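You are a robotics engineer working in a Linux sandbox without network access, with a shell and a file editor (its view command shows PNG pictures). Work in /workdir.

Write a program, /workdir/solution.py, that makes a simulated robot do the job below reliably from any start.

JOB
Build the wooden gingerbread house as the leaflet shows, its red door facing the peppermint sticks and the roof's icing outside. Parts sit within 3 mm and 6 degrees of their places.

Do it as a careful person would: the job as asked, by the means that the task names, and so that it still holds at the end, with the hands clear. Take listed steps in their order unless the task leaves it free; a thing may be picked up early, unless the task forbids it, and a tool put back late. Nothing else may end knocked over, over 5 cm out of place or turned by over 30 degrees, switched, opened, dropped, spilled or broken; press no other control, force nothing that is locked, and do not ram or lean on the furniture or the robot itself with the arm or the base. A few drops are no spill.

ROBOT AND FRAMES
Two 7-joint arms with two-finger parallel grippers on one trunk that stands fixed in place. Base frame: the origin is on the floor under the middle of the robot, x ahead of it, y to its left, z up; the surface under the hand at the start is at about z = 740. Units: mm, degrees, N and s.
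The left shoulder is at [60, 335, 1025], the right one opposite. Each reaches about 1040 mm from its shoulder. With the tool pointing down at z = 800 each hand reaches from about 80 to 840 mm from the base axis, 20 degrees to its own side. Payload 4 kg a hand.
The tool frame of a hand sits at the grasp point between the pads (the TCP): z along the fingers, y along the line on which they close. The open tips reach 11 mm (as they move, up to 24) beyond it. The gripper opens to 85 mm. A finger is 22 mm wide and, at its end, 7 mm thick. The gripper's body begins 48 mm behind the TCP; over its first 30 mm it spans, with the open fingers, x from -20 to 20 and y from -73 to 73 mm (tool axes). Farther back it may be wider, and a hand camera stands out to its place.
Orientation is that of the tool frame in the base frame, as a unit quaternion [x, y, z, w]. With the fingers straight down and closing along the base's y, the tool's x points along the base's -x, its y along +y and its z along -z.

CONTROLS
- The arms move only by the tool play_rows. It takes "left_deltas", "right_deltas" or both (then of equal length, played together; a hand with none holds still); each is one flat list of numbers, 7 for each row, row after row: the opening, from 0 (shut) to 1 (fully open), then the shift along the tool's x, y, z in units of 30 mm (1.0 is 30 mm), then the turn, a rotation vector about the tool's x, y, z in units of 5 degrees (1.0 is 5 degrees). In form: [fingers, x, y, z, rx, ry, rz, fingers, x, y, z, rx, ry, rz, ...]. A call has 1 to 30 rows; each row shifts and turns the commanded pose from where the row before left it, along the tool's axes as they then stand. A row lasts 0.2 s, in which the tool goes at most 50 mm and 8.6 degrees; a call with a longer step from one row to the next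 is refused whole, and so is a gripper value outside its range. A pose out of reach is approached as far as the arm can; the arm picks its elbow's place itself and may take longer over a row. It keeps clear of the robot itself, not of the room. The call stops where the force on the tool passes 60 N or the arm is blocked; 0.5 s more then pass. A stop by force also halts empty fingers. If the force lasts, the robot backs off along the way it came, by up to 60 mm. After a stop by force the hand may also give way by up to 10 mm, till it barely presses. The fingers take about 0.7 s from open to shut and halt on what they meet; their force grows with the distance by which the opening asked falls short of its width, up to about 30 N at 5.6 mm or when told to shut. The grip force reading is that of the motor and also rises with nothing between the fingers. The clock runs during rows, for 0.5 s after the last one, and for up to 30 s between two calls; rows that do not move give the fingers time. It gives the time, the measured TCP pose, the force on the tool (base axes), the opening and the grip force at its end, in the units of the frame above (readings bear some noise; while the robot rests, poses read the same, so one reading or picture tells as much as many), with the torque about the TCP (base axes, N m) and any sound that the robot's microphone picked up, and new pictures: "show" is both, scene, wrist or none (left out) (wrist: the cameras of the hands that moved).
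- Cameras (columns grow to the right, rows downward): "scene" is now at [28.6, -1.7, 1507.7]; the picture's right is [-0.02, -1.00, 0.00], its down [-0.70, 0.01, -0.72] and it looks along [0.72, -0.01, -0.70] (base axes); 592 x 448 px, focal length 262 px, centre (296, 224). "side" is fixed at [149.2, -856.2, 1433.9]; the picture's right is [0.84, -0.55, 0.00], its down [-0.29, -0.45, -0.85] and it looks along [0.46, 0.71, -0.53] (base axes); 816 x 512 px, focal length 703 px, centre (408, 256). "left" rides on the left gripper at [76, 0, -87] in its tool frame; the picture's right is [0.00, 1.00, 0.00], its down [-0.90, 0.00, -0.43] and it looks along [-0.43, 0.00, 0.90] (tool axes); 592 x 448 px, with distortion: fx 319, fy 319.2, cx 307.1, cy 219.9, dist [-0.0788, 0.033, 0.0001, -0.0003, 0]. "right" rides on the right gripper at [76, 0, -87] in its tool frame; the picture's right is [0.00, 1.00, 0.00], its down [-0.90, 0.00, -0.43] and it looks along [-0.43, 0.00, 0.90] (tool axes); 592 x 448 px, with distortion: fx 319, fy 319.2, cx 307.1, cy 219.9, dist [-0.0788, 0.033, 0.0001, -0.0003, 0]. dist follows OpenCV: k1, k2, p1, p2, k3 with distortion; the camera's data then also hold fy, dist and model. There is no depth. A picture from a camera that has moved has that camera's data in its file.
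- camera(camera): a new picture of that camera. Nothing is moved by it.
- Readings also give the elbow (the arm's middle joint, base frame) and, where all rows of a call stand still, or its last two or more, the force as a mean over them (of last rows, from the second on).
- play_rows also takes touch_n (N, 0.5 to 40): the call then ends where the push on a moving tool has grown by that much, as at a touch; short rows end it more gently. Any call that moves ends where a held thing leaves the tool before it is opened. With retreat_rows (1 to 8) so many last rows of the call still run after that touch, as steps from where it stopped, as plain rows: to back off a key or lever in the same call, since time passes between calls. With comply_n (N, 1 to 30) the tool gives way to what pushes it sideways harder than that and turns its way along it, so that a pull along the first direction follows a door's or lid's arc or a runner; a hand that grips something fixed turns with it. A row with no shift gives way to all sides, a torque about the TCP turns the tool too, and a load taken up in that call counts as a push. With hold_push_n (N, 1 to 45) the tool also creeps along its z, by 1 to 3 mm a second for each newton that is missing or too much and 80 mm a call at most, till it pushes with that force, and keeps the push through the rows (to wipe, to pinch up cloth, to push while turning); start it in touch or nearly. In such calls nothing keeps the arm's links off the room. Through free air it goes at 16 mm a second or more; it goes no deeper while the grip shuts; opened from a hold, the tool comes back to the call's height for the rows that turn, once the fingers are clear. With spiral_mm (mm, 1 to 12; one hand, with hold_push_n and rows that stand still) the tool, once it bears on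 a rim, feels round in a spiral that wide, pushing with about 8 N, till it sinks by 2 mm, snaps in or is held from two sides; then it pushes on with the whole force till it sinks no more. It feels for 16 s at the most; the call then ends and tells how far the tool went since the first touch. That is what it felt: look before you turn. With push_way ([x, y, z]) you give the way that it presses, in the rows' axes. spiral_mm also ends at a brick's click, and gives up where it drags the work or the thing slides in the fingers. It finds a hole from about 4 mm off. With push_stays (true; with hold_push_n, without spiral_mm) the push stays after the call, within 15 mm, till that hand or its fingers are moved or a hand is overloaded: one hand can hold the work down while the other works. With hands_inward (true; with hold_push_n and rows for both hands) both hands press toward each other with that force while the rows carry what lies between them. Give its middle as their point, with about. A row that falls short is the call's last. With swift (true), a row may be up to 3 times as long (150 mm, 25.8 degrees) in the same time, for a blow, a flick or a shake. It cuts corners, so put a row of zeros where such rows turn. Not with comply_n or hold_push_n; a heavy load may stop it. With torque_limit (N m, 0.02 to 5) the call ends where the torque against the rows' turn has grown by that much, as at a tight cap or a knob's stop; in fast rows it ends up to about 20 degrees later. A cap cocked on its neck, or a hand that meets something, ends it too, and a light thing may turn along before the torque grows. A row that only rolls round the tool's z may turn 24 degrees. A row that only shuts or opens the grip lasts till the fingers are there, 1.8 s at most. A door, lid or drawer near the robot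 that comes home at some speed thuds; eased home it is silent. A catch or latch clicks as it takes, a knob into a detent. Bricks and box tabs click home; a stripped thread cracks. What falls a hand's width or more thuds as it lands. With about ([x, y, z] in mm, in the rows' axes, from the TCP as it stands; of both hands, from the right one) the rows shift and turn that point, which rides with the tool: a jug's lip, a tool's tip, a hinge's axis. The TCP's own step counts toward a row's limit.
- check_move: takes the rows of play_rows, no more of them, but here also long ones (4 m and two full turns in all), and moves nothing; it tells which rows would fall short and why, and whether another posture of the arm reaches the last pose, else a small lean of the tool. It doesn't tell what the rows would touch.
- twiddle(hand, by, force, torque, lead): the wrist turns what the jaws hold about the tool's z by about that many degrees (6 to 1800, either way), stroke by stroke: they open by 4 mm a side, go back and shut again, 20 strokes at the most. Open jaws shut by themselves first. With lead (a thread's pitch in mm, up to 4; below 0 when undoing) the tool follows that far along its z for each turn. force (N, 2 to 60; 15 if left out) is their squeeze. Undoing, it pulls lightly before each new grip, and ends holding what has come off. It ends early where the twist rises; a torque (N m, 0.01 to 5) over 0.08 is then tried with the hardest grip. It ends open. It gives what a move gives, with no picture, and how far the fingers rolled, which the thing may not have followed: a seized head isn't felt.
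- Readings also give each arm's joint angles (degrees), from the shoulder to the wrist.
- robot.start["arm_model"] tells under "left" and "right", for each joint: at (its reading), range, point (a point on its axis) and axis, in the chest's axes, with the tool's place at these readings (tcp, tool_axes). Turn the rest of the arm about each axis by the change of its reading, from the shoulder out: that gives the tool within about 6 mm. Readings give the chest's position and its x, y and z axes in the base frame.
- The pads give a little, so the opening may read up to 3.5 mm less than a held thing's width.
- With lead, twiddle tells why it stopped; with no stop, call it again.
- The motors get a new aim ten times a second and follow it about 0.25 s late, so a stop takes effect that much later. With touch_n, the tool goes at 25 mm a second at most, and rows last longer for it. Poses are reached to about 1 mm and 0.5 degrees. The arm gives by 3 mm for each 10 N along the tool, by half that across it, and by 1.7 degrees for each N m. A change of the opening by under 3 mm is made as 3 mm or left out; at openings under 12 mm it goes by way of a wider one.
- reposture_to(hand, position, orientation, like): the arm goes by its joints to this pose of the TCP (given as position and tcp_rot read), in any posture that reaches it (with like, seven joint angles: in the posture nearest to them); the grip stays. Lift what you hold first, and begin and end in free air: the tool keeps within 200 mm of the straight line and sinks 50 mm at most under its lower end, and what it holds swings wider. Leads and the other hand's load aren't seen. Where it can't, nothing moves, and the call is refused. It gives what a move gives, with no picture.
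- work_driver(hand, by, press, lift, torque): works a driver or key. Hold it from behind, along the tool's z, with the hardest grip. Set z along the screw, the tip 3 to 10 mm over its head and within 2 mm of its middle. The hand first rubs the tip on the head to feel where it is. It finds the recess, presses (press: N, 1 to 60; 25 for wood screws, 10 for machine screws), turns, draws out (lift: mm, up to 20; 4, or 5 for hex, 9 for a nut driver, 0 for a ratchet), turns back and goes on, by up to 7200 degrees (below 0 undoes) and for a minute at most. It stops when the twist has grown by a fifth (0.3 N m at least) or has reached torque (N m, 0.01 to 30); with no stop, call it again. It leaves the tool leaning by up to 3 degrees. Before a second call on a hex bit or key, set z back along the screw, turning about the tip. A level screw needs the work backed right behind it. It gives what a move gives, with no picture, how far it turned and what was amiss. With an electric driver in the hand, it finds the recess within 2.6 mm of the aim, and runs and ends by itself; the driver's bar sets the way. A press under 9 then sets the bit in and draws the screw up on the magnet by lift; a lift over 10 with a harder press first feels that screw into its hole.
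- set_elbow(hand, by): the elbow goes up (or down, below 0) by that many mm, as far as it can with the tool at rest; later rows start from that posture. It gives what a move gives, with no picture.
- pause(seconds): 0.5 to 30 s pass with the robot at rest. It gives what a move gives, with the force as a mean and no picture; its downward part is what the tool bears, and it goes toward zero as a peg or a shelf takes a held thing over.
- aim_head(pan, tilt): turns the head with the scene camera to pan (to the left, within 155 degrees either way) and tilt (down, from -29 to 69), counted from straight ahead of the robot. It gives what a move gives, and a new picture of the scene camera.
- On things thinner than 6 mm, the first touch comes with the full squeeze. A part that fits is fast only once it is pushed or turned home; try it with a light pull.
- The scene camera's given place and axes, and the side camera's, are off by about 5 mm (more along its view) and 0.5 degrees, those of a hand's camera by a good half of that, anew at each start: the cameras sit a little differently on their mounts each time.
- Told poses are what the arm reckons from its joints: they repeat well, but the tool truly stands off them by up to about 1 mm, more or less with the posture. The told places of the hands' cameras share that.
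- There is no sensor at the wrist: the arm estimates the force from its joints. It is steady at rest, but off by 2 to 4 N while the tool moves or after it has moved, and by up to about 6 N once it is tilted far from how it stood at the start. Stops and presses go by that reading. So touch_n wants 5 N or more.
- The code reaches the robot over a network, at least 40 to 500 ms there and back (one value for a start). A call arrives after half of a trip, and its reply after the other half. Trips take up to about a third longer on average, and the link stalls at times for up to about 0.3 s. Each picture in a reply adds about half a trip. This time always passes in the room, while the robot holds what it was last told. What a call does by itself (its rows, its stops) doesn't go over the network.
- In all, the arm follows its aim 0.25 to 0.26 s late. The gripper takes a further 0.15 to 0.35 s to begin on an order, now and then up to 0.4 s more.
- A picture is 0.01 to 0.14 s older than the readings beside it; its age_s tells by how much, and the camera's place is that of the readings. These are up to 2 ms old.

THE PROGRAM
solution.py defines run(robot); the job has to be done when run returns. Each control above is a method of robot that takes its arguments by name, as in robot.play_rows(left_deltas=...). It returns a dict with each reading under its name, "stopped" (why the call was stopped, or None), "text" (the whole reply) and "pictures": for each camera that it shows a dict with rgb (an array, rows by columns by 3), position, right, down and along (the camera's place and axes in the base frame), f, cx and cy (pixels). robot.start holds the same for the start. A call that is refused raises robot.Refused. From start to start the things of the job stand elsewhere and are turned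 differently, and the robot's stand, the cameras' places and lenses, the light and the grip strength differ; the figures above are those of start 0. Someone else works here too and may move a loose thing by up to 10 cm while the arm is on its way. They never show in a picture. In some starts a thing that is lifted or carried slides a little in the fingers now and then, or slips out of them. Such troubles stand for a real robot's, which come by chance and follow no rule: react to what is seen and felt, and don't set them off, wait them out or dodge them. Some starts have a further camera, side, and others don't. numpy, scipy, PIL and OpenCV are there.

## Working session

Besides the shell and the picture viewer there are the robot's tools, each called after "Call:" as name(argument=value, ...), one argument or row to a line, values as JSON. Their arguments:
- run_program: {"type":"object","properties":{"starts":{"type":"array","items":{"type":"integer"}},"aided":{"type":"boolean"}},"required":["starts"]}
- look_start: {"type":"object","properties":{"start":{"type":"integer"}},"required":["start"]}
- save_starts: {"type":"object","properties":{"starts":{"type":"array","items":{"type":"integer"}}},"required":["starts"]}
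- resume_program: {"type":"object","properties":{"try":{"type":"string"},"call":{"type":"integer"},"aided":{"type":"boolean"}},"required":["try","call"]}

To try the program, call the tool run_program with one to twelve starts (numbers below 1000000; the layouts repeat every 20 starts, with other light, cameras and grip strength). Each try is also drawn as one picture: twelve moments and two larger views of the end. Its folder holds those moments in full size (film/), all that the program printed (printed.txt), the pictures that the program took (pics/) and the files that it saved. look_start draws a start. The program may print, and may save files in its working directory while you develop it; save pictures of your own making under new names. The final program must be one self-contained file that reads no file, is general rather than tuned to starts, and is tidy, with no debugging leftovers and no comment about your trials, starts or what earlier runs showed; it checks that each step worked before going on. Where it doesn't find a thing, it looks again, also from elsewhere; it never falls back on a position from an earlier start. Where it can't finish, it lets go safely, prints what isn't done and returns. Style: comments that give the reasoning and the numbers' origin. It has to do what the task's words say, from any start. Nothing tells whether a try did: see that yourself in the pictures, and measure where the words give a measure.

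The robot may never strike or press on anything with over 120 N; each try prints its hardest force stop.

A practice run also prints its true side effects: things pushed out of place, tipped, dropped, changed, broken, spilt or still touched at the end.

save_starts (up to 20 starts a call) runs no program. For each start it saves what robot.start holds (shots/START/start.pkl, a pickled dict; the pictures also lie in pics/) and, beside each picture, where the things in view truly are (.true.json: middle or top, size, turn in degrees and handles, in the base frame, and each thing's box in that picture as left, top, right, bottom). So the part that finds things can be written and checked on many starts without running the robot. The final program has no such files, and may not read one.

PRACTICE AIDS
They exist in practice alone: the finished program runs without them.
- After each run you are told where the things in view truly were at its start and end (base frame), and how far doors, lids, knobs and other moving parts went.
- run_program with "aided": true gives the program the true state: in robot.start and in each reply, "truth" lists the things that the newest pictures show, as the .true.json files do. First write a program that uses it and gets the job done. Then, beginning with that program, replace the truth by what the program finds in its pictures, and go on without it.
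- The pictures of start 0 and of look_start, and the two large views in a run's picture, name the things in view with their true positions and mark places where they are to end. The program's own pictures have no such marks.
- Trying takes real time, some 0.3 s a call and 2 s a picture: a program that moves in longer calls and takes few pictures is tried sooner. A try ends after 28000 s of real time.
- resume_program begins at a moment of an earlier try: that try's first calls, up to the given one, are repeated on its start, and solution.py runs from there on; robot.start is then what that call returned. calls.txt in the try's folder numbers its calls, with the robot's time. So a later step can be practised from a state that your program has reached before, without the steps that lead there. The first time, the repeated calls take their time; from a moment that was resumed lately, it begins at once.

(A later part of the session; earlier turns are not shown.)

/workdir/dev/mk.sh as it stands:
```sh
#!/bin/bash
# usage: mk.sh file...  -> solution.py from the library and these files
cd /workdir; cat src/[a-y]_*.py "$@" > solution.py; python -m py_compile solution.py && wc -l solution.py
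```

```bash
cd /workdir; head -c 29000 src/g_job.py
```

```text
# ---------------------------------------------------------------- the job

class Job(Bench):
    """Building the house, and putting right what goes wrong on the way."""

    # ------------------------------------------------------------ picking

    def take(self, arm, part, grasp):
        """Comes along the tool's axis to the grasp and shuts the fingers on the part; backs off if that fails."""
        goal = part.pose @ grasp.pose
        arm.move(goal @ shift(z=-45))
        touched = arm.move(goal @ shift(z=-10), step=5, touch=10) or arm.move(goal, step=4, touch=10)
        short = pose_step(inverse(arm.at) @ goal)
        if not touched or short[2] < 1.5:
            arm.grip(0)
            if -3.5 < arm.width - grasp.width < 3:
                # The pads centre the part and square it up; along them it stays as it was.
                part.parent, part.local, part.state = arm.hand, step_pose(short * (1, 0, 1, 0, 1, 0)) @ inverse(grasp.pose), 'held'
                arm.load, arm.grasp = part, grasp
                return
            arm.grip(grasp.opening)
        arm.move(goal @ shift(z=-50), step=10)
        raise Trouble('the fingers did not get hold of the %s' % part.name)

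    def pick(self, part):
        """Draws a part out of its block."""
        arm = self.arm_for(part.middle)
        if arm.is_wound_up:
            self.park(arm)
        grasp = placing_grasps(part, arm.side)[0]
        arm.opening = grasp.opening
        view = self.go_over(arm, part.block, lambda: part.pose @ grasp.pose @ shift(z=-50))
        if not self.seems_home(part, [view]):
            if not self.verify(arm, part, [view]):
                return
            arm.opening = grasp.opening
            self.go_over(arm, part.block, lambda: part.pose @ grasp.pose @ shift(z=-50))
        self.take(arm, part, grasp)
        arm.move(lifted(arm.at, TAB + 8), step=7)

    def loose_grasps(self, arm, part):
        """The grasps that fit a loose part as it lies, the most promising first."""
        lying = part.pose

        def room(tool, opening, limit):
            return self.gap(arm, lying @ tool, limit, opening, [part])

        def deepened(tool, width):
            for depth in (12, 8, 5, 3.5, 2.5, 1.5):
                if room(tool @ shift(z=depth), width, 1) > 0.3 and (area := hold(part, tool @ shift(z=depth), width)) > 20:
                    return tool @ shift(z=depth), area
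            return tool, 0

        def lean(tool):
            return np.degrees(np.arccos(np.clip(-lying[2, :3] @ tool[:3, 2], -1, 1)))

        options = [(2.5 - 0.1 * abs(arm.side * arm.yaw_and_lean(lying @ grasp.pose)[0] - 90) / 90, grasp)
                   for grasp in placing_grasps(part, arm.side) if lean(grasp.pose) < 55 and room(grasp.pose, grasp.width, 2) > 1]
        for tool, width in shallow_grasps(part):
            if lean(tool) < 62 and room(tool, width, 1) > 0.3:
                tool, area = deepened(tool, width)
                lever = np.linalg.norm(apply(tool, (0, 0, finger_tip(width))) - part.shape.middle)
                options += [(min(area, 120) / 120 + min(85 - width, 10) / 10 - lever / 200, Grasp(tool @ turn(z=roll), min(85, width + 18), width))
                            for roll in (0, 180) if area]
        rated = []
        for merit, grasp in sorted(options, key=lambda option: lean(option[1].pose) / 70 - option[0]):
            # The fingers come as wide as there is room for; their tips may all but graze the ground.
            for opening in (grasp.opening, min(grasp.opening, grasp.width + 11), min(grasp.opening, grasp.width + 6)):
                spare = min(room(grasp.pose @ shift(z=-back), opening, 5) for back in (3, 12, 25, 50))
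                if spare > 1.5 and clearance(gripper(round(opening)), lying @ grasp.pose, [part], 1) > 0.5:
                    break
            else:
                continue
            grasp = grasp._replace(opening=opening)
            snag = min(clearance(part.shape, pose(share * way_out(part, grasp)) @ lying,
                                 [body for body in self.kit.bodies if body is not part], 0) for share in (0.4, 0.7, 1))
            if snag > -5 and self.open_above(arm, lying @ grasp.pose @ shift(z=-50), 6, opening):
                # The more room the other hand has to take it over, the better.
                direct = 12 if grasp.for_placing else max((room_between(grasp, other) for other in takeovers(part, grasp, -arm.side)[:1]), default=-3)
                yaw = arm.side * arm.yaw_and_lean(lying @ grasp.pose)[0]
                rated.append((merit - lean(grasp.pose) / 70 + spare / 8 + min(opening - grasp.width, 14) / 20 + snag / 5
                              + direct / 10 - abs(yaw - 90) / 600 + self.random.normal(0, 0.1 * part.troubles), grasp))
                if len(rated) > 60:
                    break
        return (grasp for grasp in ranked(rated)
                if grasp.for_placing or takeovers(part, grasp, -arm.side) or stopgaps(part, grasp, arm.side))

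    def fetch(self, part):
        """Picks up a loose part, by whatever grasp fits it as it lies."""
        arm = self.arm_for(part.middle)
        part.is_pinpointed = False
        for grasp in itertools.islice(self.loose_grasps(arm, part), 12):
            arm.opening = grasp.opening
            if self.try_travel(arm, part.pose @ grasp.pose @ shift(z=-50), then=[part.pose @ grasp.pose]):
                break
        else:
            return self.drag(arm, part)
        # From here the camera's errors weigh least; but a single view says little about depth.
        before, view = part.pose, self.look(arm)
        fit = Fit(part, [view], self.kit.bodies, (1.2, 1.2, 0.4, 0.3, 0.3, 0.6), pose(part.middle))
        if fit.count < 25 or fit.match < GOOD_MATCH:
            part.put(before, None)
            if fit.count >= 25 and fit.match < 0.3:
                raise Trouble('the %s no longer lies where it did' % part.name)
        self.take(arm, part, grasp)
        arm.move(pose(way_out(part, grasp)) @ arm.at, step=7)

    def poke(self, arm, part, point, normal, way):
        """Brings the shut fingertips against a part at this point of a face, then moves them by `way`."""
        arm.opening = 0
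        corners = [(x, y, finger_tip(0)) for x in (-11, 11) for y in (-6.5, 6.5)]
        for lean, toward, yaw in itertools.product((0, 25, 45), range(0, 360, 45), (90, 0, 180)):
            tool = hand_pose((0, 0, 0), arm.side * yaw, apply(turn(z=toward), (lean, 0, 0))[:2])
            tips = apply(tool, corners)
            tool = pose(point - tips[tips @ normal < (tips @ normal).min() + 1].mean(0)) @ tool
            start = pose(10 * normal) @ tool
            if (clearance(gripper(0), start, [part], 8) > 7.5 and self.open_above(arm, start @ shift(z=-50), 6, 0)
                    and all(self.gap(arm, T, 3, 0, [part]) > 2.5 for T in (start @ shift(z=-25), start, tool, pose(way / 2) @ tool, pose(way) @ tool))
                    and self.try_travel(arm, start @ shift(z=-50), then=[start])):
                arm.move(start, step=10)
                if normal[2] > 0.5:
                    # From the touch, 2.5 mm deeper make some 8 N, with which friction takes the part along.
                    arm.move(pose(-4 * normal) @ tool, step=2, touch=5)
                    arm.move(pose(-2.5 * normal) @ arm.at, pose(way - 2.5 * normal) @ arm.at, step=3, touch=25)
                else:
                    arm.move(tool, pose(way) @ tool, step=3, touch=10)
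                arm.move(pose(12 * normal) @ arm.at, pose(12 * normal) @ arm.at @ shift(z=-50), step=10)
                return True
        return False

    def drag(self, arm, part):
        """No grasp fits the part where it lies, so it is pushed by an edge, or else drawn by its top, toward more room."""
        others = [body for body in self.kit.bodies if body is not part]
        standing = [body for body in others if isinstance(body, Part)]
        points, normals = apply(part.pose, part.shape.skin[0]), part.shape.skin[1] @ part.pose[:3, :3].T

        def overlap(way):
            moved = points[:400] + way + 2 * UP
            return sum((body.shape.heights(apply(inverse(body.pose), moved)) < -1).mean() for body in others)

        def merit(way):
            off_board = max(0, abs(apply(inverse(self.kit.board.pose), part.middle + way)[0]) - 110)
            return ((clearance(part.shape, pose(way) @ part.pose, standing, 40) - off_board) / 12 - np.linalg.norm(way) / 150
                    + self.random.normal(0, 0.2 + 0.1 * part.troubles))

        ways = [apply(self.kit.base.pose @ turn(z=angle), (length, 0, 0)) - self.kit.base.pose[:3, 3]
                for angle in range(0, 360, 30) for length in (30, 60, 90)]
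        ways = [way for way in ways if max(map(overlap, np.linspace(0, way, 10))) < overlap(0) + 0.02]
        for way in ranked([(merit(way), way) for way in ways])[:8]:
            # The nearer the finger is to the line through the part's middle, the less the part turns.
            order = np.argsort(np.linalg.norm(np.cross(points - part.middle, unit(way)), axis=1))
            pushing, drawing = order[normals[order] @ unit(way) < -0.7], order[normals[order, 2] > 0.6]
            if any(self.poke(arm, part, points[k], normals[k], way) for k in (*pushing[:12:2], *drawing[:120:15])):
                part.put(pose(0.7 * way) @ part.pose, None)
                raise Trouble('the %s had to be moved clear' % part.name)
        raise Trouble('no finger gets at the %s' % part.name)

    # ------------------------------------------------------------ from hand to hand

    def meetings(self, giver, grasp):
        """Poses of the held part at which the other hand can take it: the hands lean alike, each to its own side."""
        part = giver.load
        first, second = inverse(part.local), grasp.pose
        inward = unit(first[:3, 2] - second[:3, 2])
        down = first[:3, 2] + second[:3, 2] - 0.05 * first[:3, 0]
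        down = unit(down - inward * (down @ inward))
        level = pose(rotation=[giver.side * np.cross(inward, down), -giver.side * inward, -down]) @ pose(-part.shape.middle)
        others = [body for body in self.kit.bodies if body is not part]

        def free(T):
            return (clearance(part.shape, T, others, 25) >= 25 and clearance(giver.hand.shape, T @ first, others, 25) >= 25
                    and all(clearance(gripper(round(grasp.opening)), T @ second @ shift(z=-back), others, 25) >= 25 for back in (0, 90)))

        # The part is held as low as may be, and over the board, in case it falls.
        for swing in ((0, 0, 0), (0, -20, 0), (0, 0, 25), (0, 0, -25), (20, 0, 0), (-20, 0, 0)):
            spots = (self.kit.board.pose @ shift(x, y, z) @ turn(*swing) @ level
                     for z in range(70, 330, 20) for y in (0, giver.side * 130, -giver.side * 130) for x in (-60, 30))
            yield from itertools.islice(filter(free, spots), 1)

    def hand_over(self, giver):
        """Passes the part to the other hand, which takes it for placing or else so that it can pass it back for that."""
        part, taker = giver.load, self.other(giver)
        self.park(taker)
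        held = giver.grasp._replace(pose=inverse(part.local))
        for grasp in takeovers(part, held, taker.side)[:3] or stopgaps(part, held, giver.side):
            taker.opening = grasp.opening
            if any(taker.can_follow(taker.between(taker.at, T @ grasp.pose @ shift(z=-90)), [T @ grasp.pose])
                   and self.try_travel(giver, T @ inverse(part.local))
                   and self.try_travel(taker, part.pose @ grasp.pose @ shift(z=-90)) for T in self.meetings(giver, grasp)):
                break
        else:
            raise Trouble('the hands cannot meet to pass the %s' % part.name)
        try:
            views = [self.look(giver), self.look(taker)]
            if not self.pinpoint(part, views):
                raise Trouble('the %s is not seen in the fingers' % part.name)
            if room_between(held._replace(pose=inverse(part.local)), grasp) < 1.5:
                raise Trouble('the %s has turned in the fingers' % part.name)
            taker.move(part.pose @ grasp.pose @ shift(z=-45))
            views.append(self.look(taker))
            Fit(part, views, self.kit.bodies, (1, 1, 1, 1, 1, 1), part.pose @ pose(part.shape.middle))
            # The giver's views tell how the part is turned; where it is for the taker, the taker's own tell better.
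            Fit(part, views[1:], self.kit.bodies, (1, 1, 0.5, 0.1, 0.1, 0.1), part.pose @ grasp.pose @ shift(z=15))
            self.take(taker, part, grasp)
        except Trouble:
            taker.move(taker.at @ shift(z=-60))
            raise
        giver.load = None
        giver.grip(held.opening)
        giver.move(giver.at @ shift(z=-25), step=6)
        giver.move(giver.at @ shift(z=-50))
        self.measure_hold(taker, [self.look(giver), self.look(taker)])
        self.park(giver)

    def measure_hold(self, arm, views):
        """How the part sits in the fingers. It lies flat between the pads, so the views only have to tell the rest."""
        part, before = arm.load, arm.load.pose
        round_part = 1.5 if part.is_round else 0.2
        fit = Fit(part, views, self.kit.bodies, (0.6, 0.1, 1, round_part / 3, 1.5, round_part), arm.at @ shift(z=15))
        if fit.match < 0.5:
            part.put(before, arm.hand)

    # ------------------------------------------------------------ placing

    def look_at_load(self, arm):
        """Looks at the base and at how the part sits in the fingers; gives how far it has slid down.

        From the hand's camera a slide looks much like a shift sideways, and a turn of a degree
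        is within the view's error; so the part counts as unmoved unless a move fits clearly better.
        """
        part, view = arm.load, self.look(arm)
        held, trials = part.pose, []
        across = arm.at[:3, 1]
        down = unit(np.cross(np.cross(across, -UP), across))        # the steepest way along the pads
        frame = pose(apply(arm.at, (0, 0, 12)), np.c_[np.cross(across, down), across, down])
        for slide, swing, penalty in ((0, 0.25, 0), (0, 1.5, 0.08), (4, 1, 0.08), (8, 1, 0.08), (12, 1, 0.08), (16, 1, 0.08)):
            part.put(pose(slide * down) @ held, arm.hand)
            fit = Fit(part, [view], self.kit.bodies, (0.3, 0.3, 2, 0.3, swing, 0.3), frame)
            trials.append((fit.match - penalty * (abs(fit.step[4]) < 1.6 or slide > 0), part.pose))
        match, seen = max(trials, key=lambda trial: trial[0])
        seen = seen if match > 0.55 else held
        part.put(seen, arm.hand)
        before = self.kit.base.pose
        self.follow(self.kit.base, view)
        if apart(before, self.kit.base.pose)[0] > 8:
            raise Trouble('the snow base has been moved')
        return held[2, 3] - seen[2, 3]

    def choose_place(self, arm, part):
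        """Of the part's like poses on the base, the one that leaves the opened hand most room."""
        def cost(place):
            tool = self.kit.base.pose @ place @ inverse(part.local)
            yaw = arm.side * arm.yaw_and_lean(tool)[0]
            return abs(yaw - 80) / 100 + (yaw < -25) * 20 - self.gap(arm, tool, 8, arm.grasp.opening, [self.kit.base])
        return min((part.place @ turn(z=yaw) for yaw in part.turns), key=cost)

    def let_go(self, arm, place, opening):
        part, arm.load = arm.load, None
        part.parent, part.local, part.state = self.kit.base, place, 'placed'
        arm.grip(opening)

    def insert(self, arm, part):
        """Sets a part's tab, peg or tenon into its hole."""
        base, place = self.kit.base, self.choose_place(arm, part)
        depth = 27 if part.kind == 'chimney' else TAB

        def tool(height, aside=(0, 0), yaw=0.0):
            return base.pose @ shift(*aside, height) @ place @ turn(z=yaw) @ inverse(part.local)

        # A wall has only 1 mm to spare on each side between the gables, so it comes down askew, and so far
        # inward that its end can't catch on a gable's edge as it is squared. The ornaments come down a little
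        # outward, away from the roof's overhang and the gables' hooks.
        askew = 30 * arm.side * (part.kind == 'wall')
        away = unit(place[:2, 3] - (HOUSE_X, 0)) * dict(wall=-16, stick=12, tree=12, gumdrop=12).get(part.kind, 0)
        self.go_over(arm, base, lambda: tool(depth + ROOM, away, askew))
        arm.move(tool(arm.at[2, 3] - tool(0)[2, 3], away, askew), tool(depth + ROOM, away, askew), step=20)
        arm.move(tool(depth + ROOM, away), tool(depth + ROOM), step=10, swing=5)
        slid = self.look_at_load(arm)

        def feel(aside):
            """Lowers the part till it touches; gives how far above home it is if it never slid."""
            start = min(arm.at[2, 3] - tool(0)[2, 3], depth + 10)
            if not arm.move(tool(start + 1, aside), tool(depth + 4, aside), step=4, touch=8):
                arm.move(tool(depth + 2, aside), tool(-4 - max(slid, 0), aside), step=3, touch=8)
            return arm.at[2, 3] - tool(0)[2, 3] + slid

        # Chamfers lead it in from 1.2 mm off, so the tries lie 1.8 mm apart. If it has slid down the
        # fingers, home feels like the rim; then the touches on the true rim tell the two apart.
        tries = [(0, 0), (0, 0), *circle(0, 0, 1.8, 6), *circle(0, 0, 3.4, 10), (0, 0)]
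        touches = []
        while tries:
            aside = tries.pop(0)
            height = feel(aside)
            touches.append((height, aside))
            rim = max(touch[0] for touch in touches)
            if height < max(3.5, rim - 7.5):
                break
            deepest, there = min(touches, key=lambda touch: touch[0])
            if len(touches) == 1 and height < depth - 3:
                tries.insert(0, 4 * unit(place[:2, 0] * np.sign(place[:2, 0] @ (away + 0.1))))
            elif deepest < rim - 7.5 and len(touches) < 30:
                tries.insert(0, there)
            arm.move(lifted(arm.at, depth + 4), step=7)
        else:
            # Its hold was misjudged; passing it from hand to hand measures that anew.
            arm.grasp = arm.grasp._replace(for_placing=False)
            arm.move(tool(depth + ROOM), tool(depth + ROOM, away), tool(depth + ROOM, away, askew), step=7, swing=5)
            raise Trouble('the %s does not go into its hole' % part.name)
        self.let_go(arm, place, arm.grasp.opening)
        arm.move(arm.at @ shift(z=-50), step=15)

    def lay_roof(self, arm, part):
        """Stands a panel in the hooks and lowers it on one finger, since the other would be trapped under it."""
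        base, side = self.kit.base, np.sign(part.place[1, 3])

        def tool(height):
            # 1 mm up the slope, from where it slides into the hooks by itself.
            return base.pose @ roof_place(side, 75) @ shift(0.6, 0, height + 0.8) @ inverse(part.local)

        self.go_over(arm, base, lambda: tool(30))
        arm.move(tool(30), step=20)
        slid = self.look_at_load(arm)
        if not arm.move(tool(20), tool(10), step=4, touch=6):
            arm.move(tool(6), tool(-6 - max(slid, 0)), step=2, touch=5)
        # The hooks' tips are 6 mm above their corners.
        if arm.at[2, 3] - tool(0)[2, 3] > 4:
            arm.grasp = arm.grasp._replace(for_placing=part.troubles % 3 < 2)
            arm.move(tool(30), step=7)
            raise Trouble('the %s does not go down into the hooks' % part.name)
        standing = base.pose @ roof_place(side, 75)
        grip = inverse(standing) @ arm.at
        self.let_go(arm, part.place, 24)
        # The upper edge rests on the inner pad, ever nearer its tip. The second panel falls the last
        # 7 degrees, as the finger would otherwise press on the first.
        arc = [(68, 21), (60, 13), (53, 9), (47, 6), (42, 6), (40, 6)]
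        if sum(other.kind == 'roof' for other in self.kit.on(base)) > 1:
            arc = arc[:4]
        waypoints = []
        for slope, overlap in arc:
            edge = apply(inverse(roof_place(side, 75)) @ roof_place(side, slope), (PLATE / 2, 0, ROOF_LENGTH - TAB))
            waypoints.append(standing @ pose((edge[0] - 12, grip[1, 3], edge[2] + finger_tip(24) - overlap), grip[:3, :3]))
        arm.move(*waypoints, step=4)
        arm.move(arm.at @ shift(z=-11), step=3)
        arm.move(lifted(arm.at, 50), step=15)

    def straighten(self, part):
        """A gable has 6 degrees of play in its slot and stays leaning once it is past 4; a finger pushes it back."""
        home, part.is_pinpointed = self.kit.base.pose @ part.place, False
        normal = home[:3, 0] * np.sign(home[:3, 0] @ part.pose[:3, 2])
        arm = self.arm_for(part.middle + (0, 50 * (-1) ** part.troubles, 0))
        for y, z in ((0, 100), (48 * arm.side, 45), (0, 60)):
            upright = apply(home, (0, y, z)) + normal * PLATE / 2
            leaning = normal * (normal @ (apply(part.pose, (0, y, z)) - apply(home, (0, y, z))) + 1)
            if self.poke(arm, part, upright + leaning, normal, -leaning):
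                part.parent, part.local, part.state = self.kit.base, part.place, 'placed'
                return self.verify(arm, part, [self.look(arm)])
        raise Trouble('no finger gets at the leaning %s' % part.name)

    # ------------------------------------------------------------ the whole

    def prepare(self, attempt):
        """Finds the kit and calibrates the hands' cameras on it; later attempts look with the head turned."""
        if self.left.backdrop:
            self.clear_hands()
        self.find_base((self.robot.aim_head(pan=(0, 20, -20)[attempt % 3], tilt=52) if attempt else self.robot.start)['pictures'])
        for arm in self.arms:
            self.park(arm)
        self.calibrate(self.right)
        self.lay_out(self.kit.base.pose)
        self.park(self.right)
        self.calibrate(self.left, self.kit.base.pose)

    def inspect(self):
        """Looks the house over from three sides; what isn't in its place afterwards counts as loose or lost."""
        base = self.kit.base
        arm = self.left if self.left.at[1, 3] - base.middle[1] < base.middle[1] - self.right.at[1, 3] else self.right
        self.park(self.other(arm))
        views = self.look_round(arm, apply(base.pose, (0, 0, 40)), (260, 320, 380))
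        self.follow(base, views[0])
        # Under the roof a wall can neither be seen well nor get out of its slot.
        roofed = sum(part.kind == 'roof' for part in self.kit.on(base)) == 2
        return all(self.verify(arm, part, views) for part in self.kit.on(base) if not (roofed and part.kind == 'wall'))

    def advance(self, part):
        """Takes the part one step toward its place."""
        if part.state != 'held':
            part.earlier_troubles = part.troubles
        if part.state == 'waiting':
            self.pick(part)
        elif part.state == 'lost':
            self.find(part)
        elif part.state == 'loose':
            mm, degrees = part.off(self.kit.base.pose @ part.place)
            if not part.is_pinpointed:
                self.look_closely(part, self.close_views(self.arm_for(part.middle), part))
            elif part.kind == 'gable' and mm < 8 and degrees < 8:
                self.straighten(part)
            else:
                self.fetch(part)
        else:
            arm = self.left if self.left.load is part else self.right
            if part.troubles > part.earlier_troubles + 3:
                return self.set_down(arm)
            if not arm.grasp.for_placing:
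                return self.hand_over(arm)
            self.park(self.other(arm))
            (self.lay_roof if part.kind == 'roof' else self.insert)(arm, part)
            if not self.verify(arm, part, [self.look(arm)]):
                raise Trouble('the %s does not sit in its place' % part.name)

    def build(self):
        """Works through the leaflet's steps. The house is inspected before the roof goes on,
        before the chimney, after each fall, and at the end."""
        for attempt in range(6):
            try:
                self.prepare(attempt)
                break
            except (Trouble, self.robot.Refused) as trouble:
                print('%s; looking again' % trouble)
        else:
            raise Failure('the kit was not found')
        inspected = None
        for _ in range(250):
            to_do = [part for part in self.kit.parts if part.state != 'placed']
            part = next((arm.load for arm in self.arms if arm.load), to_do[0] if to_do else None)
            due = part is None or part.state == 'loose' or part.state == 'waiting' and part.name in ('right roof panel', 'chimney')
            if part and part.state == 'lost':
                inspected = None
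            try:
                if due and inspected != len(to_do) and self.kit.on(self.kit.base):
                    inspected = len(to_do) if self.inspect() else None
                elif part:
                    self.advance(part)
                else:
                    return
            except (Trouble, self.robot.Refused) as trouble:
                print('%s; trying again' % trouble)
                part = part or self.kit.parts[-1]
                part.troubles += 1
                if part.troubles > 16:
                    raise Failure('the %s gave trouble too often' % part.name) from trouble
        raise Failure('the parts do not stay in their places')

    def set_down(self, arm):
        """Lowers what the hand holds onto its side's block, or where that is crowded onto the table, and lets go."""
        part = arm.load
        standing = [body for body in self.kit.parts if body.state in ('waiting', 'placed', 'loose')]
        spots = [apply(self.kit.board.pose, (x, arm.side * y, 40)) for y in (250, 440) for x in (0, -70, 70)]
        spot = max(spots, key=lambda spot: clearance(part.shape, pose(spot - part.middle) @ part.pose, standing, 45))
        self.park(self.other(arm))
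        self.try_travel(arm, pose(spot - part.middle) @ arm.at, stay_high=True)
        lowest = apply(part.pose, part.shape.corners)[:, 2].min()
        arm.move(lifted(arm.at, self.kit.table.pose[2, 3] - lowest), step=5, touch=6)
        arm.load, part.state = None, 'loose'
        part.put(part.pose, None)
        arm.grip(arm.grasp.opening)
        arm.move(arm.at @ shift(z=-50), step=15)

    def clear_hands(self):
        for arm in sorted(self.arms, key=lambda arm: bool(arm.load)):
            with contextlib.suppress(Trouble, self.robot.Refused):
                if arm.load:
                    self.set_down(arm)
                self.park(arm)


def run(robot):
    job = Job(robot)
    try:
        job.build()
        print('The house is built.')
    except Failure as failure:
        print('Not finished: %s. Not in place: %s.' % (failure, ', '.join(p.name for p in job.kit.parts if p.state != 'placed') or 'unsure'))
    job.clear_hands()
```

```bash
cd /workdir; tail -c +29001 src/g_job.py; cat dev/dbg.py dev/drop.py dev/rec.py dev/ed.py dev/lg.sh
```

```text
# ======== dev only: logging
import sys, traceback
LOG = open('log.txt', 'w')
CTX = dict(truth=None, t=0, n=0)
def log(*a):
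    print('[%d %.0f]' % (CTX['n'], CTX['t']), *a, file=LOG); LOG.flush()
_dump = Rec._dump
def _dump2(s, x):
    _dump(s, x); n, kw, r = x
    if n != 'start': CTX['n'] += 1
    if isinstance(r, dict):
        CTX['t'] = r.get('time_s', CTX['t'])
        if r.get('truth') and r.get('pictures'): CTX['truth'] = r['truth']
        if r.get('stopped') and "row's line" not in r['stopped']: log('STOPPED', r['stopped'])
        snd = [l for l in r.get('text', '').split('\n') if 'sound' in l or 'heard' in l]
        if snd: log('SOUND', snd)
        if n == 'check_move' and 'would fall short' in r['text']: log('CHECK', r['text'][:300].replace('\n', ' | '))
Rec._dump = _dump2
def truth_of(b):
    key = {'wall': 'side wall', 'roof': 'roof', 'stick': 'stick', 'tree': 'tree'}.get(getattr(b, 'kind', ''), 'slotted' if 'block' in b.name else b.name)
    c = [t for t in CTX['truth'] or [] if key in t['name']]
    if not c: return ''
    t = min(c, key=lambda t: np.linalg.norm(t['centre'] - b.middle))
    return 'truth-model %s yaw %s tilt %s' % (t['centre'] - b.middle, t['yaw'], t['tilt'])
_fit = Fit.__init__
QUIET = [0]
def _fit2(s, body, *a, **k):
    _fit(s, body, *a, **k)
    if not QUIET[0]: log('   fit', body.name, 'match %.2f n %d' % (s.match, s.count), s.step, truth_of(body))
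Fit.__init__ = _fit2
_move = Arm.move
def _move2(s, *w, **k):
    r = _move(s, *w, **k)
    log('   move', s.name, k.get('touch') or '', 'TOUCH' if r else '', 'at', s.at[:3, 3], 'err', s.at[:3, 3] - w[-1][:3, 3], '%.2f' % apart(s.at, w[-1])[1], 'w', s.width, 'q', s.joints.round().astype(int))
    return r
Arm.move = _move2
def _wrap(name):
    f = getattr(Job, name)
    def g(s, *a, **k):
        log(name, *[x.name for x in a if hasattr(x, 'name')])
        t = time.process_time()
        try:
            r = f(s, *a, **k)
        except (Trouble, s.robot.Refused) as e:
            log('TROUBLE in', name, e); raise
        if isinstance(r, (bool, np.bool_, float)): log('  ->', name, r)
        if time.process_time() - t > 8: log('  cpu', name, '%.0f' % (time.process_time() - t))
        return r
    setattr(Job, name, g)
for _n in ('calibrate', 'pick', 'insert', 'lay_roof', 'look_at_load', 'take', 'fetch', 'poke', 'drag', 'hand_over', 'measure_hold', 'straighten',
           'inspect', 'find', 'look_closely', 'verify', 'set_down', 'loose_grasps'): _wrap(_n)
_cal = calibrate
def calibrate(arm, base, s):
    r = _cal(arm, base, s); log('MOUNT', arm.name, pose_step(arm.mount), 'base', pose_step(base.pose), 'worst %.1f' % r, arm.white); return r
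_best = best_fit
def best_fit(part, *a):
    QUIET[0] += 1
    try: f = _best(part, *a)
    finally: QUIET[0] -= 1
    log('   best', part.name, 'match %.2f n %d' % (f.match, f.count), 'at', part.middle, 'tilt %.0f' % np.degrees(np.arccos(np.clip(part.pose[2, 2], -1, 1))), truth_of(part))
    return f
_take = Job.take
def _take2(s, arm, part, grasp):
    y, l = arm.yaw_and_lean(part.pose @ grasp.pose)
    log('   GRASP', 'w %.0f/%.0f tip %s yaw %.0f lean %s' % (grasp.width, grasp.opening, apply(grasp.pose, (0, 0, finger_tip(grasp.width))).round(), y, l.round()), 'placing' * grasp.for_placing)
    return _take(s, arm, part, grasp)
Job.take = _take2
_job_init = Job.__init__
def _job_init2(s, robot):
    _job_init(s, Rec(robot))
Job.__init__ = _job_init2
_run = run
def run(robot):
    try:
        _run(robot)
    except Exception as e:
        log('CRASH', traceback.format_exc()); print('CRASH', repr(e)[:200])
    finally:
        print('time %.0f calls %d' % (CTX['t'], CTX['n']))
SAMPLES = []
def _hook(name, kind):
    f = getattr(Job, name)
    def g(s, *a, **k):
        views = f(s, *a, **k)
        part = a[3] if len(a) > 3 else CTX.get('sought')
        if part is not None and sum(o['name'] == part.name for o in SAMPLES) < 4:
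            SAMPLES.append(dict(call=CTX['n'], name=part.name, kind='close' if len(a) > 3 else 'far', calls=[v.call for v in views],
                                cal=(a[0].mount, a[0].white, a[0].world), cam=a[0].name,
                                hands=[[(h.pose, w) for h, w in zip(v.hands, v.widths)] for v in views],
                                bodies=[(b.name, b.pose, getattr(b, 'state', None)) for b in (s.kit.board, *s.kit.holders, *s.kit.parts)]))
            pickle.dump(SAMPLES, open('locs2.pkl', 'wb'))
        return views
    setattr(Job, name, g)
_hook('look_round', '')
_look = Job.look
def _look2(s, arm):
    v = _look(s, arm); v.call = CTX['n']; v.widths = [a.width for a in s.arms]; return v
Job.look = _look2
_find = Job.find
def _find2(s, part):
    CTX['sought'] = part
    try: return _find(s, part)
    finally: CTX['sought'] = None
Job.find = _find2
_safe = Arm.safe_stretch
def _safe2(s, poses):
    n = CTX['n']; r = _safe(s, poses)
    if len(r) < len(poses) or CTX['n'] > n: log('ELBOW', s.name, len(r), len(poses), 'raised', CTX['n'] - n, 'gaps', s.elbow_gaps(poses)[[0, -1]], s.joints)
    return r
Arm.safe_stretch = _safe2

# ======== dev only: practice drops
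RNG = np.random.default_rng(int(time.time() * 1e6) % 2 ** 32)
DROP = set()
_travel = Job.travel
def _travel2(s, arm, goal, stay_high=False):
    if arm.load and arm.load.name in DROP:
        DROP.discard(arm.load.name)
        w = s.routes(arm, goal)[0][:-1]
        k = int(RNG.integers(1, len(w)))
        poses = arm.steps(w[:k + 1], 22, 7.5)
        if len(poses) > 25: arm.move(*poses[:-25], step=23); poses = poses[-25:]
        d = arm.deltas(poses); rows = d[arm.name + '_deltas']
        for r in range(max(0, len(rows) - 21), len(rows), 7): rows[r] = (arm.grasp.width + 8) / 85
        part = arm.load; arm.load = None
        arm.read(s.robot.play_rows(**d))
        arm.grip(arm.grasp.width + 12)
        part.put(part.pose, None); part.state = 'lost'
        log('PRACTICE DROP', part.name, k, len(w), part.middle - s.kit.base.pose[:3, 3])
        raise Trouble('practice drop')
    return _travel(s, arm, goal, stay_high)
Job.travel = _travel2
_names = [p.name for p in Kit(np.eye(4)).parts]
DROP.update(RNG.choice(_names, 4, replace=False))
print('practice drops:', ', '.join(n for n in _names if n in DROP))
import pickle, time
np.set_printoptions(suppress=True, precision=2, linewidth=200)
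class Rec:
    """dev only: records every call so a run can be replayed offline"""
    def __init__(s, robot):
        s._r = robot; s.Refused = robot.Refused; s.start = robot.start
        s._f = open('rec.pkl', 'wb'); s._dump(('start', {}, s._pack(robot.start)))
    def _dump(s, x): pickle.dump(x, s._f); s._f.flush()
    def _pack(s, r):
        r = dict(r)
        if r.get('pictures'):
            r['pictures'] = {k: {**p, 'rgb': cv2.imencode('.png', np.asarray(p['rgb']))[1]} for k, p in r['pictures'].items()}
        return r
    def __getattr__(s, name):
        f = getattr(s._r, name)
        def call(**kw):
            try: r = f(**kw)
            except s.Refused as e:
                s._dump((name, kw, ('refused', str(e)))); raise
            s._dump((name, kw, s._pack(r))); return r
        return call
def sub(f,a,b):
    f='/workdir/'+f; s=open(f).read(); assert s.count(a)==1,(f,a,s.count(a)); open(f,'w').write(s.replace(a,b))
def cut(f,a,z,b):
    """replaces from a up to (not including) z"""
    f='/workdir/'+f; s=open(f).read(); assert s.count(a)==1,(f,a,s.count(a)); i=s.index(a); j=s.index(z,i+len(a)) if z else len(s); open(f,'w').write(s[:i]+b+s[j:])
A,B,C,D,E,F,G=('src/'+n for n in ('a_geom.py','b_models.py','c_vision.py','d_kit.py','e_arm.py','f_job.py','g_job.py'))
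#!/bin/bash
# lg.sh run [from-call] [to-call]
awk -v a=${2:-0} -v b=${3:-99999} '{n=substr($1,2)+0; if(n>=a&&n<=b)print}' /workdir/runs/$1/log.txt | sed 's/truth-model/tm/; s/  */ /g; s/\[ /[/g; s/ \]/]/g; s/ q \[.*//; s/match //' | cut -c1-150
```

```bash
cd /workdir; dev/mk.sh dev/rec.py dev/dbg.py dev/drop.py; ls runs; df -h . | tail -1; du -sh runs
```

```text
2060 solution.py
002_start0
003_start0
004_start0
005_start0
006_start0
007_start0
008_start1
008_start19
008_start3
009_start0
009_start15
009_start16
009_start19
010_start19
011_start20
011_start39
012_start39
013_start21
013_start22
013_start24
013_start25
013_start26
013_start27
013_start28
013_start29
014_start26
015_start40
015_start41
015_start42
015_start43
015_start44
015_start45
016_start46
016_start47
016_start48
016_start49
016_start50
016_start51
016_start52
016_start53
016_start54
016_start57
016_start58
016_start59
017_start49
017_start57
/dev/vda        252G  3.7G   78G   5% /
2.0G	runs
```

Call:
run_program(
  starts=[30,31,32],
  aided=true,
)

```text
start 30: the program ran to its end; ended at 1249 s after 747 calls; force stops 0; side effects: none; picture: runs/018_start30/film.png
truly, at the start (base frame, mm): door gable middle [462.0, 250.0, 825.0], turned -90.0 degrees; window gable middle [514.0, 250.0, 825.0], turned -90.0 degrees; side wall panel middle [414.0, 250.0, 799.0], turned -90.0 degrees; side wall panel middle [364.0, 250.0, 799.0], turned -90.0 degrees; roof panel middle [517.0, -250.0, 801.0], turned -90.0 degrees; roof panel middle [467.0, -250.0, 801.0], turned -90.0 degrees; chimney middle [404.0, -250.0, 792.0], turned -90.0 degrees; fir tree middle [309.0, 290.0, 802.0], turned -90.0 degrees; fir tree middle [309.0, 210.0, 802.0], turned -90.0 degrees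; peppermint stick middle [364.0, -195.0, 790.0], turned -90.0 degrees; peppermint stick middle [364.0, -305.0, 790.0], turned -90.0 degrees; red gumdrop middle [309.0, -305.0, 777.0], turned -90.0 degrees; yellow gumdrop middle [309.0, -195.0, 777.0], turned -90.0 degrees; green gumdrop middle [309.0, -250.0, 777.0], turned -90.0 degrees; slotted block middle [409.0, 250.0, 763.0], turned -90.0 degrees; slotted block middle [409.0, -250.0, 763.0], turned -90.0 degrees
truly, at the end (base frame, mm): door gable middle [382.0, 0.0, 827.0], turned -90.0 degrees; window gable middle [474.0, 0.0, 827.0], turned -90.0 degrees; side wall panel middle [429.0, -50.0, 801.0], turned 180.0 degrees; side wall panel middle [429.0, 50.0, 801.0], turned 180.0 degrees; roof panel middle [429.0, 33.0, 865.0], turned 180.0 degrees; roof panel middle [428.0, -33.0, 865.0], turned 0.0 degrees; chimney middle [429.0, 0.0, 902.0], turned -90.0 degrees; fir tree middle [377.0, -98.0, 804.0], turned -90.0 degrees; fir tree middle [377.0, 98.0, 804.0], turned -90.0 degrees; peppermint stick middle [352.0, 32.0, 792.0], turned 54.0 degrees; peppermint stick middle [352.0, -32.0, 792.0], turned 0.0 degrees; red gumdrop middle [323.0, 80.0, 779.0], turned -22.0 degrees; yellow gumdrop middle [319.0, 0.0, 779.0], turned 0.0 degrees; green gumdrop middle [323.0, -80.0, 779.0], turned 1.0 degrees; slotted block middle [409.0, 250.0, 763.0], turned -90.0 degrees; slotted block middle [409.0, -251.0, 763.0], turned -90.0 degrees
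practice drops: window gable, chimney, left stick, red gumdrop
practice drop; trying again
practice drop; trying again
practice drop; trying again
the left hand fell short of its aim; trying again
the left hand fell short of its aim; trying again
the left hand fell short of its aim; trying again
the left hand fell short of its aim; trying again
practice drop; trying again
The house is built.
time 1249 calls 747

start 31: the program ran to its end; ended at 1160 s after 763 calls; force stops 0; side effects: none; picture: runs/018_start31/film.png
truly, at the start (base frame, mm): door gable middle [462.0, 300.0, 825.0], turned -90.0 degrees; window gable middle [514.0, 300.0, 825.0], turned -90.0 degrees; side wall panel middle [414.0, 300.0, 799.0], turned -90.0 degrees; side wall panel middle [364.0, 300.0, 799.0], turned -90.0 degrees; roof panel middle [517.0, -200.0, 801.0], turned -90.0 degrees; roof panel middle [467.0, -200.0, 801.0], turned -90.0 degrees; chimney middle [404.0, -200.0, 792.0], turned -90.0 degrees; fir tree middle [309.0, 340.0, 802.0], turned -90.0 degrees; fir tree middle [309.0, 260.0, 802.0], turned -90.0 degrees; peppermint stick middle [364.0, -145.0, 790.0], turned -90.0 degrees; peppermint stick middle [364.0, -255.0, 790.0], turned -90.0 degrees; red gumdrop middle [309.0, -255.0, 777.0], turned -90.0 degrees; yellow gumdrop middle [309.0, -145.0, 777.0], turned -90.0 degrees; green gumdrop middle [309.0, -200.0, 777.0], turned -90.0 degrees; slotted block middle [409.0, -200.0, 763.0], turned -90.0 degrees; gingerbread house leaflet middle [755.0, -218.0, 873.0], turned -70.0 degrees
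truly, at the end (base frame, mm): door gable middle [383.0, 50.0, 827.0], turned -90.0 degrees; window gable middle [474.0, 50.0, 827.0], turned -90.0 degrees; side wall panel middle [429.0, 0.0, 801.0], turned -180.0 degrees; side wall panel middle [429.0, 100.0, 801.0], turned -180.0 degrees; roof panel middle [429.0, 83.0, 865.0], turned -180.0 degrees; roof panel middle [429.0, 17.0, 865.0], turned 0.0 degrees; chimney middle [429.0, 50.0, 902.0], turned -90.0 degrees; fir tree middle [377.0, -48.0, 804.0], turned -90.0 degrees; fir tree middle [377.0, 148.0, 804.0], turned -90.0 degrees; peppermint stick middle [352.0, 83.0, 792.0], turned 0.0 degrees; peppermint stick middle [352.0, 18.0, 792.0], turned 82.0 degrees; red gumdrop middle [323.0, 130.0, 779.0], turned -45.0 degrees; yellow gumdrop middle [319.0, 50.0, 779.0], turned -53.0 degrees; green gumdrop middle [323.0, -30.0, 779.0], turned 28.0 degrees; slotted block middle [409.0, 300.0, 763.0], turned -90.0 degrees; slotted block middle [409.0, -200.0, 763.0], turned -90.0 degrees
practice drops: right roof panel, right stick, yellow gumdrop, green gumdrop
practice drop; trying again
the right hand fell short of its aim; trying again
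practice drop; trying again
practice drop; trying again
practice drop; trying again
The house is built.
time 1160 calls 763

start 32: the program ran to its end; ended at 1282 s after 689 calls; force stops 0; side effects: none; picture: runs/018_start32/film.png
truly, at the start (base frame, mm): door gable middle [462.0, 250.0, 825.0], turned -90.0 degrees; window gable middle [514.0, 250.0, 825.0], turned -90.0 degrees; side wall panel middle [414.0, 250.0, 799.0], turned -90.0 degrees; side wall panel middle [364.0, 250.0, 799.0], turned -90.0 degrees; roof panel middle [517.0, -250.0, 801.0], turned -90.0 degrees; roof panel middle [467.0, -250.0, 801.0], turned -90.0 degrees; chimney middle [404.0, -250.0, 792.0], turned -90.0 degrees; fir tree middle [309.0, 290.0, 802.0], turned -90.0 degrees; fir tree middle [309.0, 210.0, 802.0], turned -90.0 degrees; peppermint stick middle [364.0, -195.0, 790.0], turned -90.0 degrees; peppermint stick middle [364.0, -305.0, 790.0], turned -90.0 degrees; red gumdrop middle [309.0, -305.0, 777.0], turned -90.0 degrees; yellow gumdrop middle [309.0, -195.0, 777.0], turned -90.0 degrees; green gumdrop middle [309.0, -250.0, 777.0], turned -90.0 degrees; slotted block middle [409.0, -250.0, 763.0], turned -90.0 degrees; slotted block middle [409.0, 250.0, 763.0], turned -90.0 degrees
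truly, at the end (base frame, mm): door gable middle [382.0, 1.0, 827.0], turned -90.0 degrees; window gable middle [474.0, 1.0, 827.0], turned -90.0 degrees; side wall panel middle [429.0, -49.0, 801.0], turned -180.0 degrees; side wall panel middle [429.0, 51.0, 801.0], turned 180.0 degrees; roof panel middle [516.0, -250.0, 801.0], turned -90.0 degrees; roof panel middle [391.0, -132.0, 771.0], turned 0.0 degrees; chimney middle [404.0, -250.0, 792.0], turned -90.0 degrees; fir tree middle [309.0, 290.0, 802.0], turned -90.0 degrees; fir tree middle [309.0, 210.0, 802.0], turned -90.0 degrees; peppermint stick middle [364.0, -195.0, 790.0], turned -90.0 degrees; peppermint stick middle [364.0, -305.0, 790.0], turned -90.0 degrees; red gumdrop middle [309.0, -305.0, 777.0], turned -90.0 degrees; yellow gumdrop middle [309.0, -195.0, 777.0], turned -90.0 degrees; green gumdrop middle [309.0, -250.0, 777.0], turned -90.0 degrees; slotted block middle [409.0, 250.0, 763.0], turned -90.0 degrees; slotted block middle [409.0, -250.0, 763.0], turned -90.0 degrees
practice drops: left wall, right roof panel, left roof panel, right tree
practice drop; trying again
practice drop; trying again
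the right roof panel had to be moved clear; trying again
the right roof panel had to be moved clear; trying again
the right roof panel had to be moved clear; trying again
the right roof panel had to be moved clear; trying again
the right roof panel had to be moved clear; trying again
the right roof panel had to be moved clear; trying again
the right roof panel had to be moved clear; trying again
the right roof panel had to be moved clear; trying again
the right roof panel had to be moved clear; trying again
the right roof panel had to be moved clear; trying again
the right roof panel had to be moved clear; trying again
the right roof panel had to be moved clear; trying again
the right roof panel had to be moved clear; trying again
the right roof panel had to be moved clear; trying again
the right roof panel had to be moved clear; trying again
the right roof panel had to be moved clear; trying again
Not finished: the right roof panel gave trouble too often. Not in place: right roof panel, left roof panel, chimney, left stick, right stick, left tree, right tree, red gumdrop, yellow gumdrop, green gumdrop.
time 1282 calls 689
```

```bash
cd /workdir; grep -n "PRACTICE DROP\|TROUBLE\|poke\|drag" runs/018_start32/log.txt | awk '{print}' | cut -c1-150 | uniq -c -f2 | head -70
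```

```text
      1 133:[120 184] PRACTICE DROP left wall 7 11 [ 36.18 106.91 119.08]
      1 134:[120 184] TROUBLE in insert practice drop
      1 187:[180 279] poke left window gable
      1 192:[185 293]   -> poke True
      1 314:[297 459] poke left door gable
      1 319:[302 471]   -> poke True
      1 356:[329 512] PRACTICE DROP right roof panel 13 14 [ 30.16 -43.47 150.51]
      1 357:[329 512] TROUBLE in lay_roof practice drop
      1 416:[391 615] poke left door gable
      1 421:[396 627]   -> poke True
      1 447:[412 650] drag right right roof panel
      1 448:[412 650] poke right right roof panel
      1 449:[412 650]   -> poke False
      1 450:[412 650] poke right right roof panel
      1 451:[412 650]   -> poke False
      1 452:[412 650] poke right right roof panel
      1 453:[412 650]   -> poke False
      1 454:[412 650] poke right right roof panel
      1 455:[412 650]   -> poke False
      1 456:[412 650] poke right right roof panel
      1 457:[412 650]   -> poke False
      1 458:[412 650] poke right right roof panel
      1 459:[412 650]   -> poke False
      1 460:[412 650] poke right right roof panel
      1 466:[418 665]   -> poke True
      1 467:[418 665] TROUBLE in drag the right roof panel had to be moved clear
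      1 468:[418 665] TROUBLE in fetch the right roof panel had to be moved clear
      1 479:[430 685] drag right right roof panel
      1 480:[430 685] poke right right roof panel
      1 481:[430 685]   -> poke False
      1 482:[430 685] poke right right roof panel
      1 483:[430 685]   -> poke False
      1 484:[430 685] poke right right roof panel
      1 489:[436 708]   -> poke True
      1 490:[436 708] TROUBLE in drag the right roof panel had to be moved clear
      1 491:[436 708] TROUBLE in fetch the right roof panel had to be moved clear
      1 502:[448 726] drag right right roof panel
      1 503:[448 726] poke right right roof panel
      1 508:[453 745]   -> poke True
      1 509:[453 745] TROUBLE in drag the right roof panel had to be moved clear
      1 510:[453 745] TROUBLE in fetch the right roof panel had to be moved clear
      1 521:[465 763] drag right right roof panel
      1 522:[465 763] poke right right roof panel
      1 523:[465 763]   -> poke False
      1 524:[465 763] poke right right roof panel
      1 525:[465 763]   -> poke False
      1 526:[465 763] poke right right roof panel
      1 527:[465 763]   -> poke False
      1 528:[465 763] poke right right roof panel
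      1 529:[465 763]   -> poke False
      1 530:[465 763] poke right right roof panel
      1 531:[465 763]   -> poke False
      1 532:[465 763] poke right right roof panel
      1 533:[465 763]   -> poke False
      1 534:[465 763] poke right right roof panel
      1 540:[471 784]   -> poke True
      1 541:[471 784] TROUBLE in drag the right roof panel had to be moved clear
      1 542:[471 784] TROUBLE in fetch the right roof panel had to be moved clear
      1 553:[483 802] drag right right roof panel
      1 554:[483 802] poke right right roof panel
      1 555:[483 802]   -> poke False
      1 556:[483 802] poke right right roof panel
      1 557:[483 802]   -> poke False
      1 558:[483 802] poke right right roof panel
      1 559:[483 802]   -> poke False
      1 560:[483 802] poke right right roof panel
      1 561:[483 802]   -> poke False
      1 562:[483 802] poke right right roof panel
      1 563:[483 802]   -> poke False
      1 564:[483 802] poke right right roof panel
```

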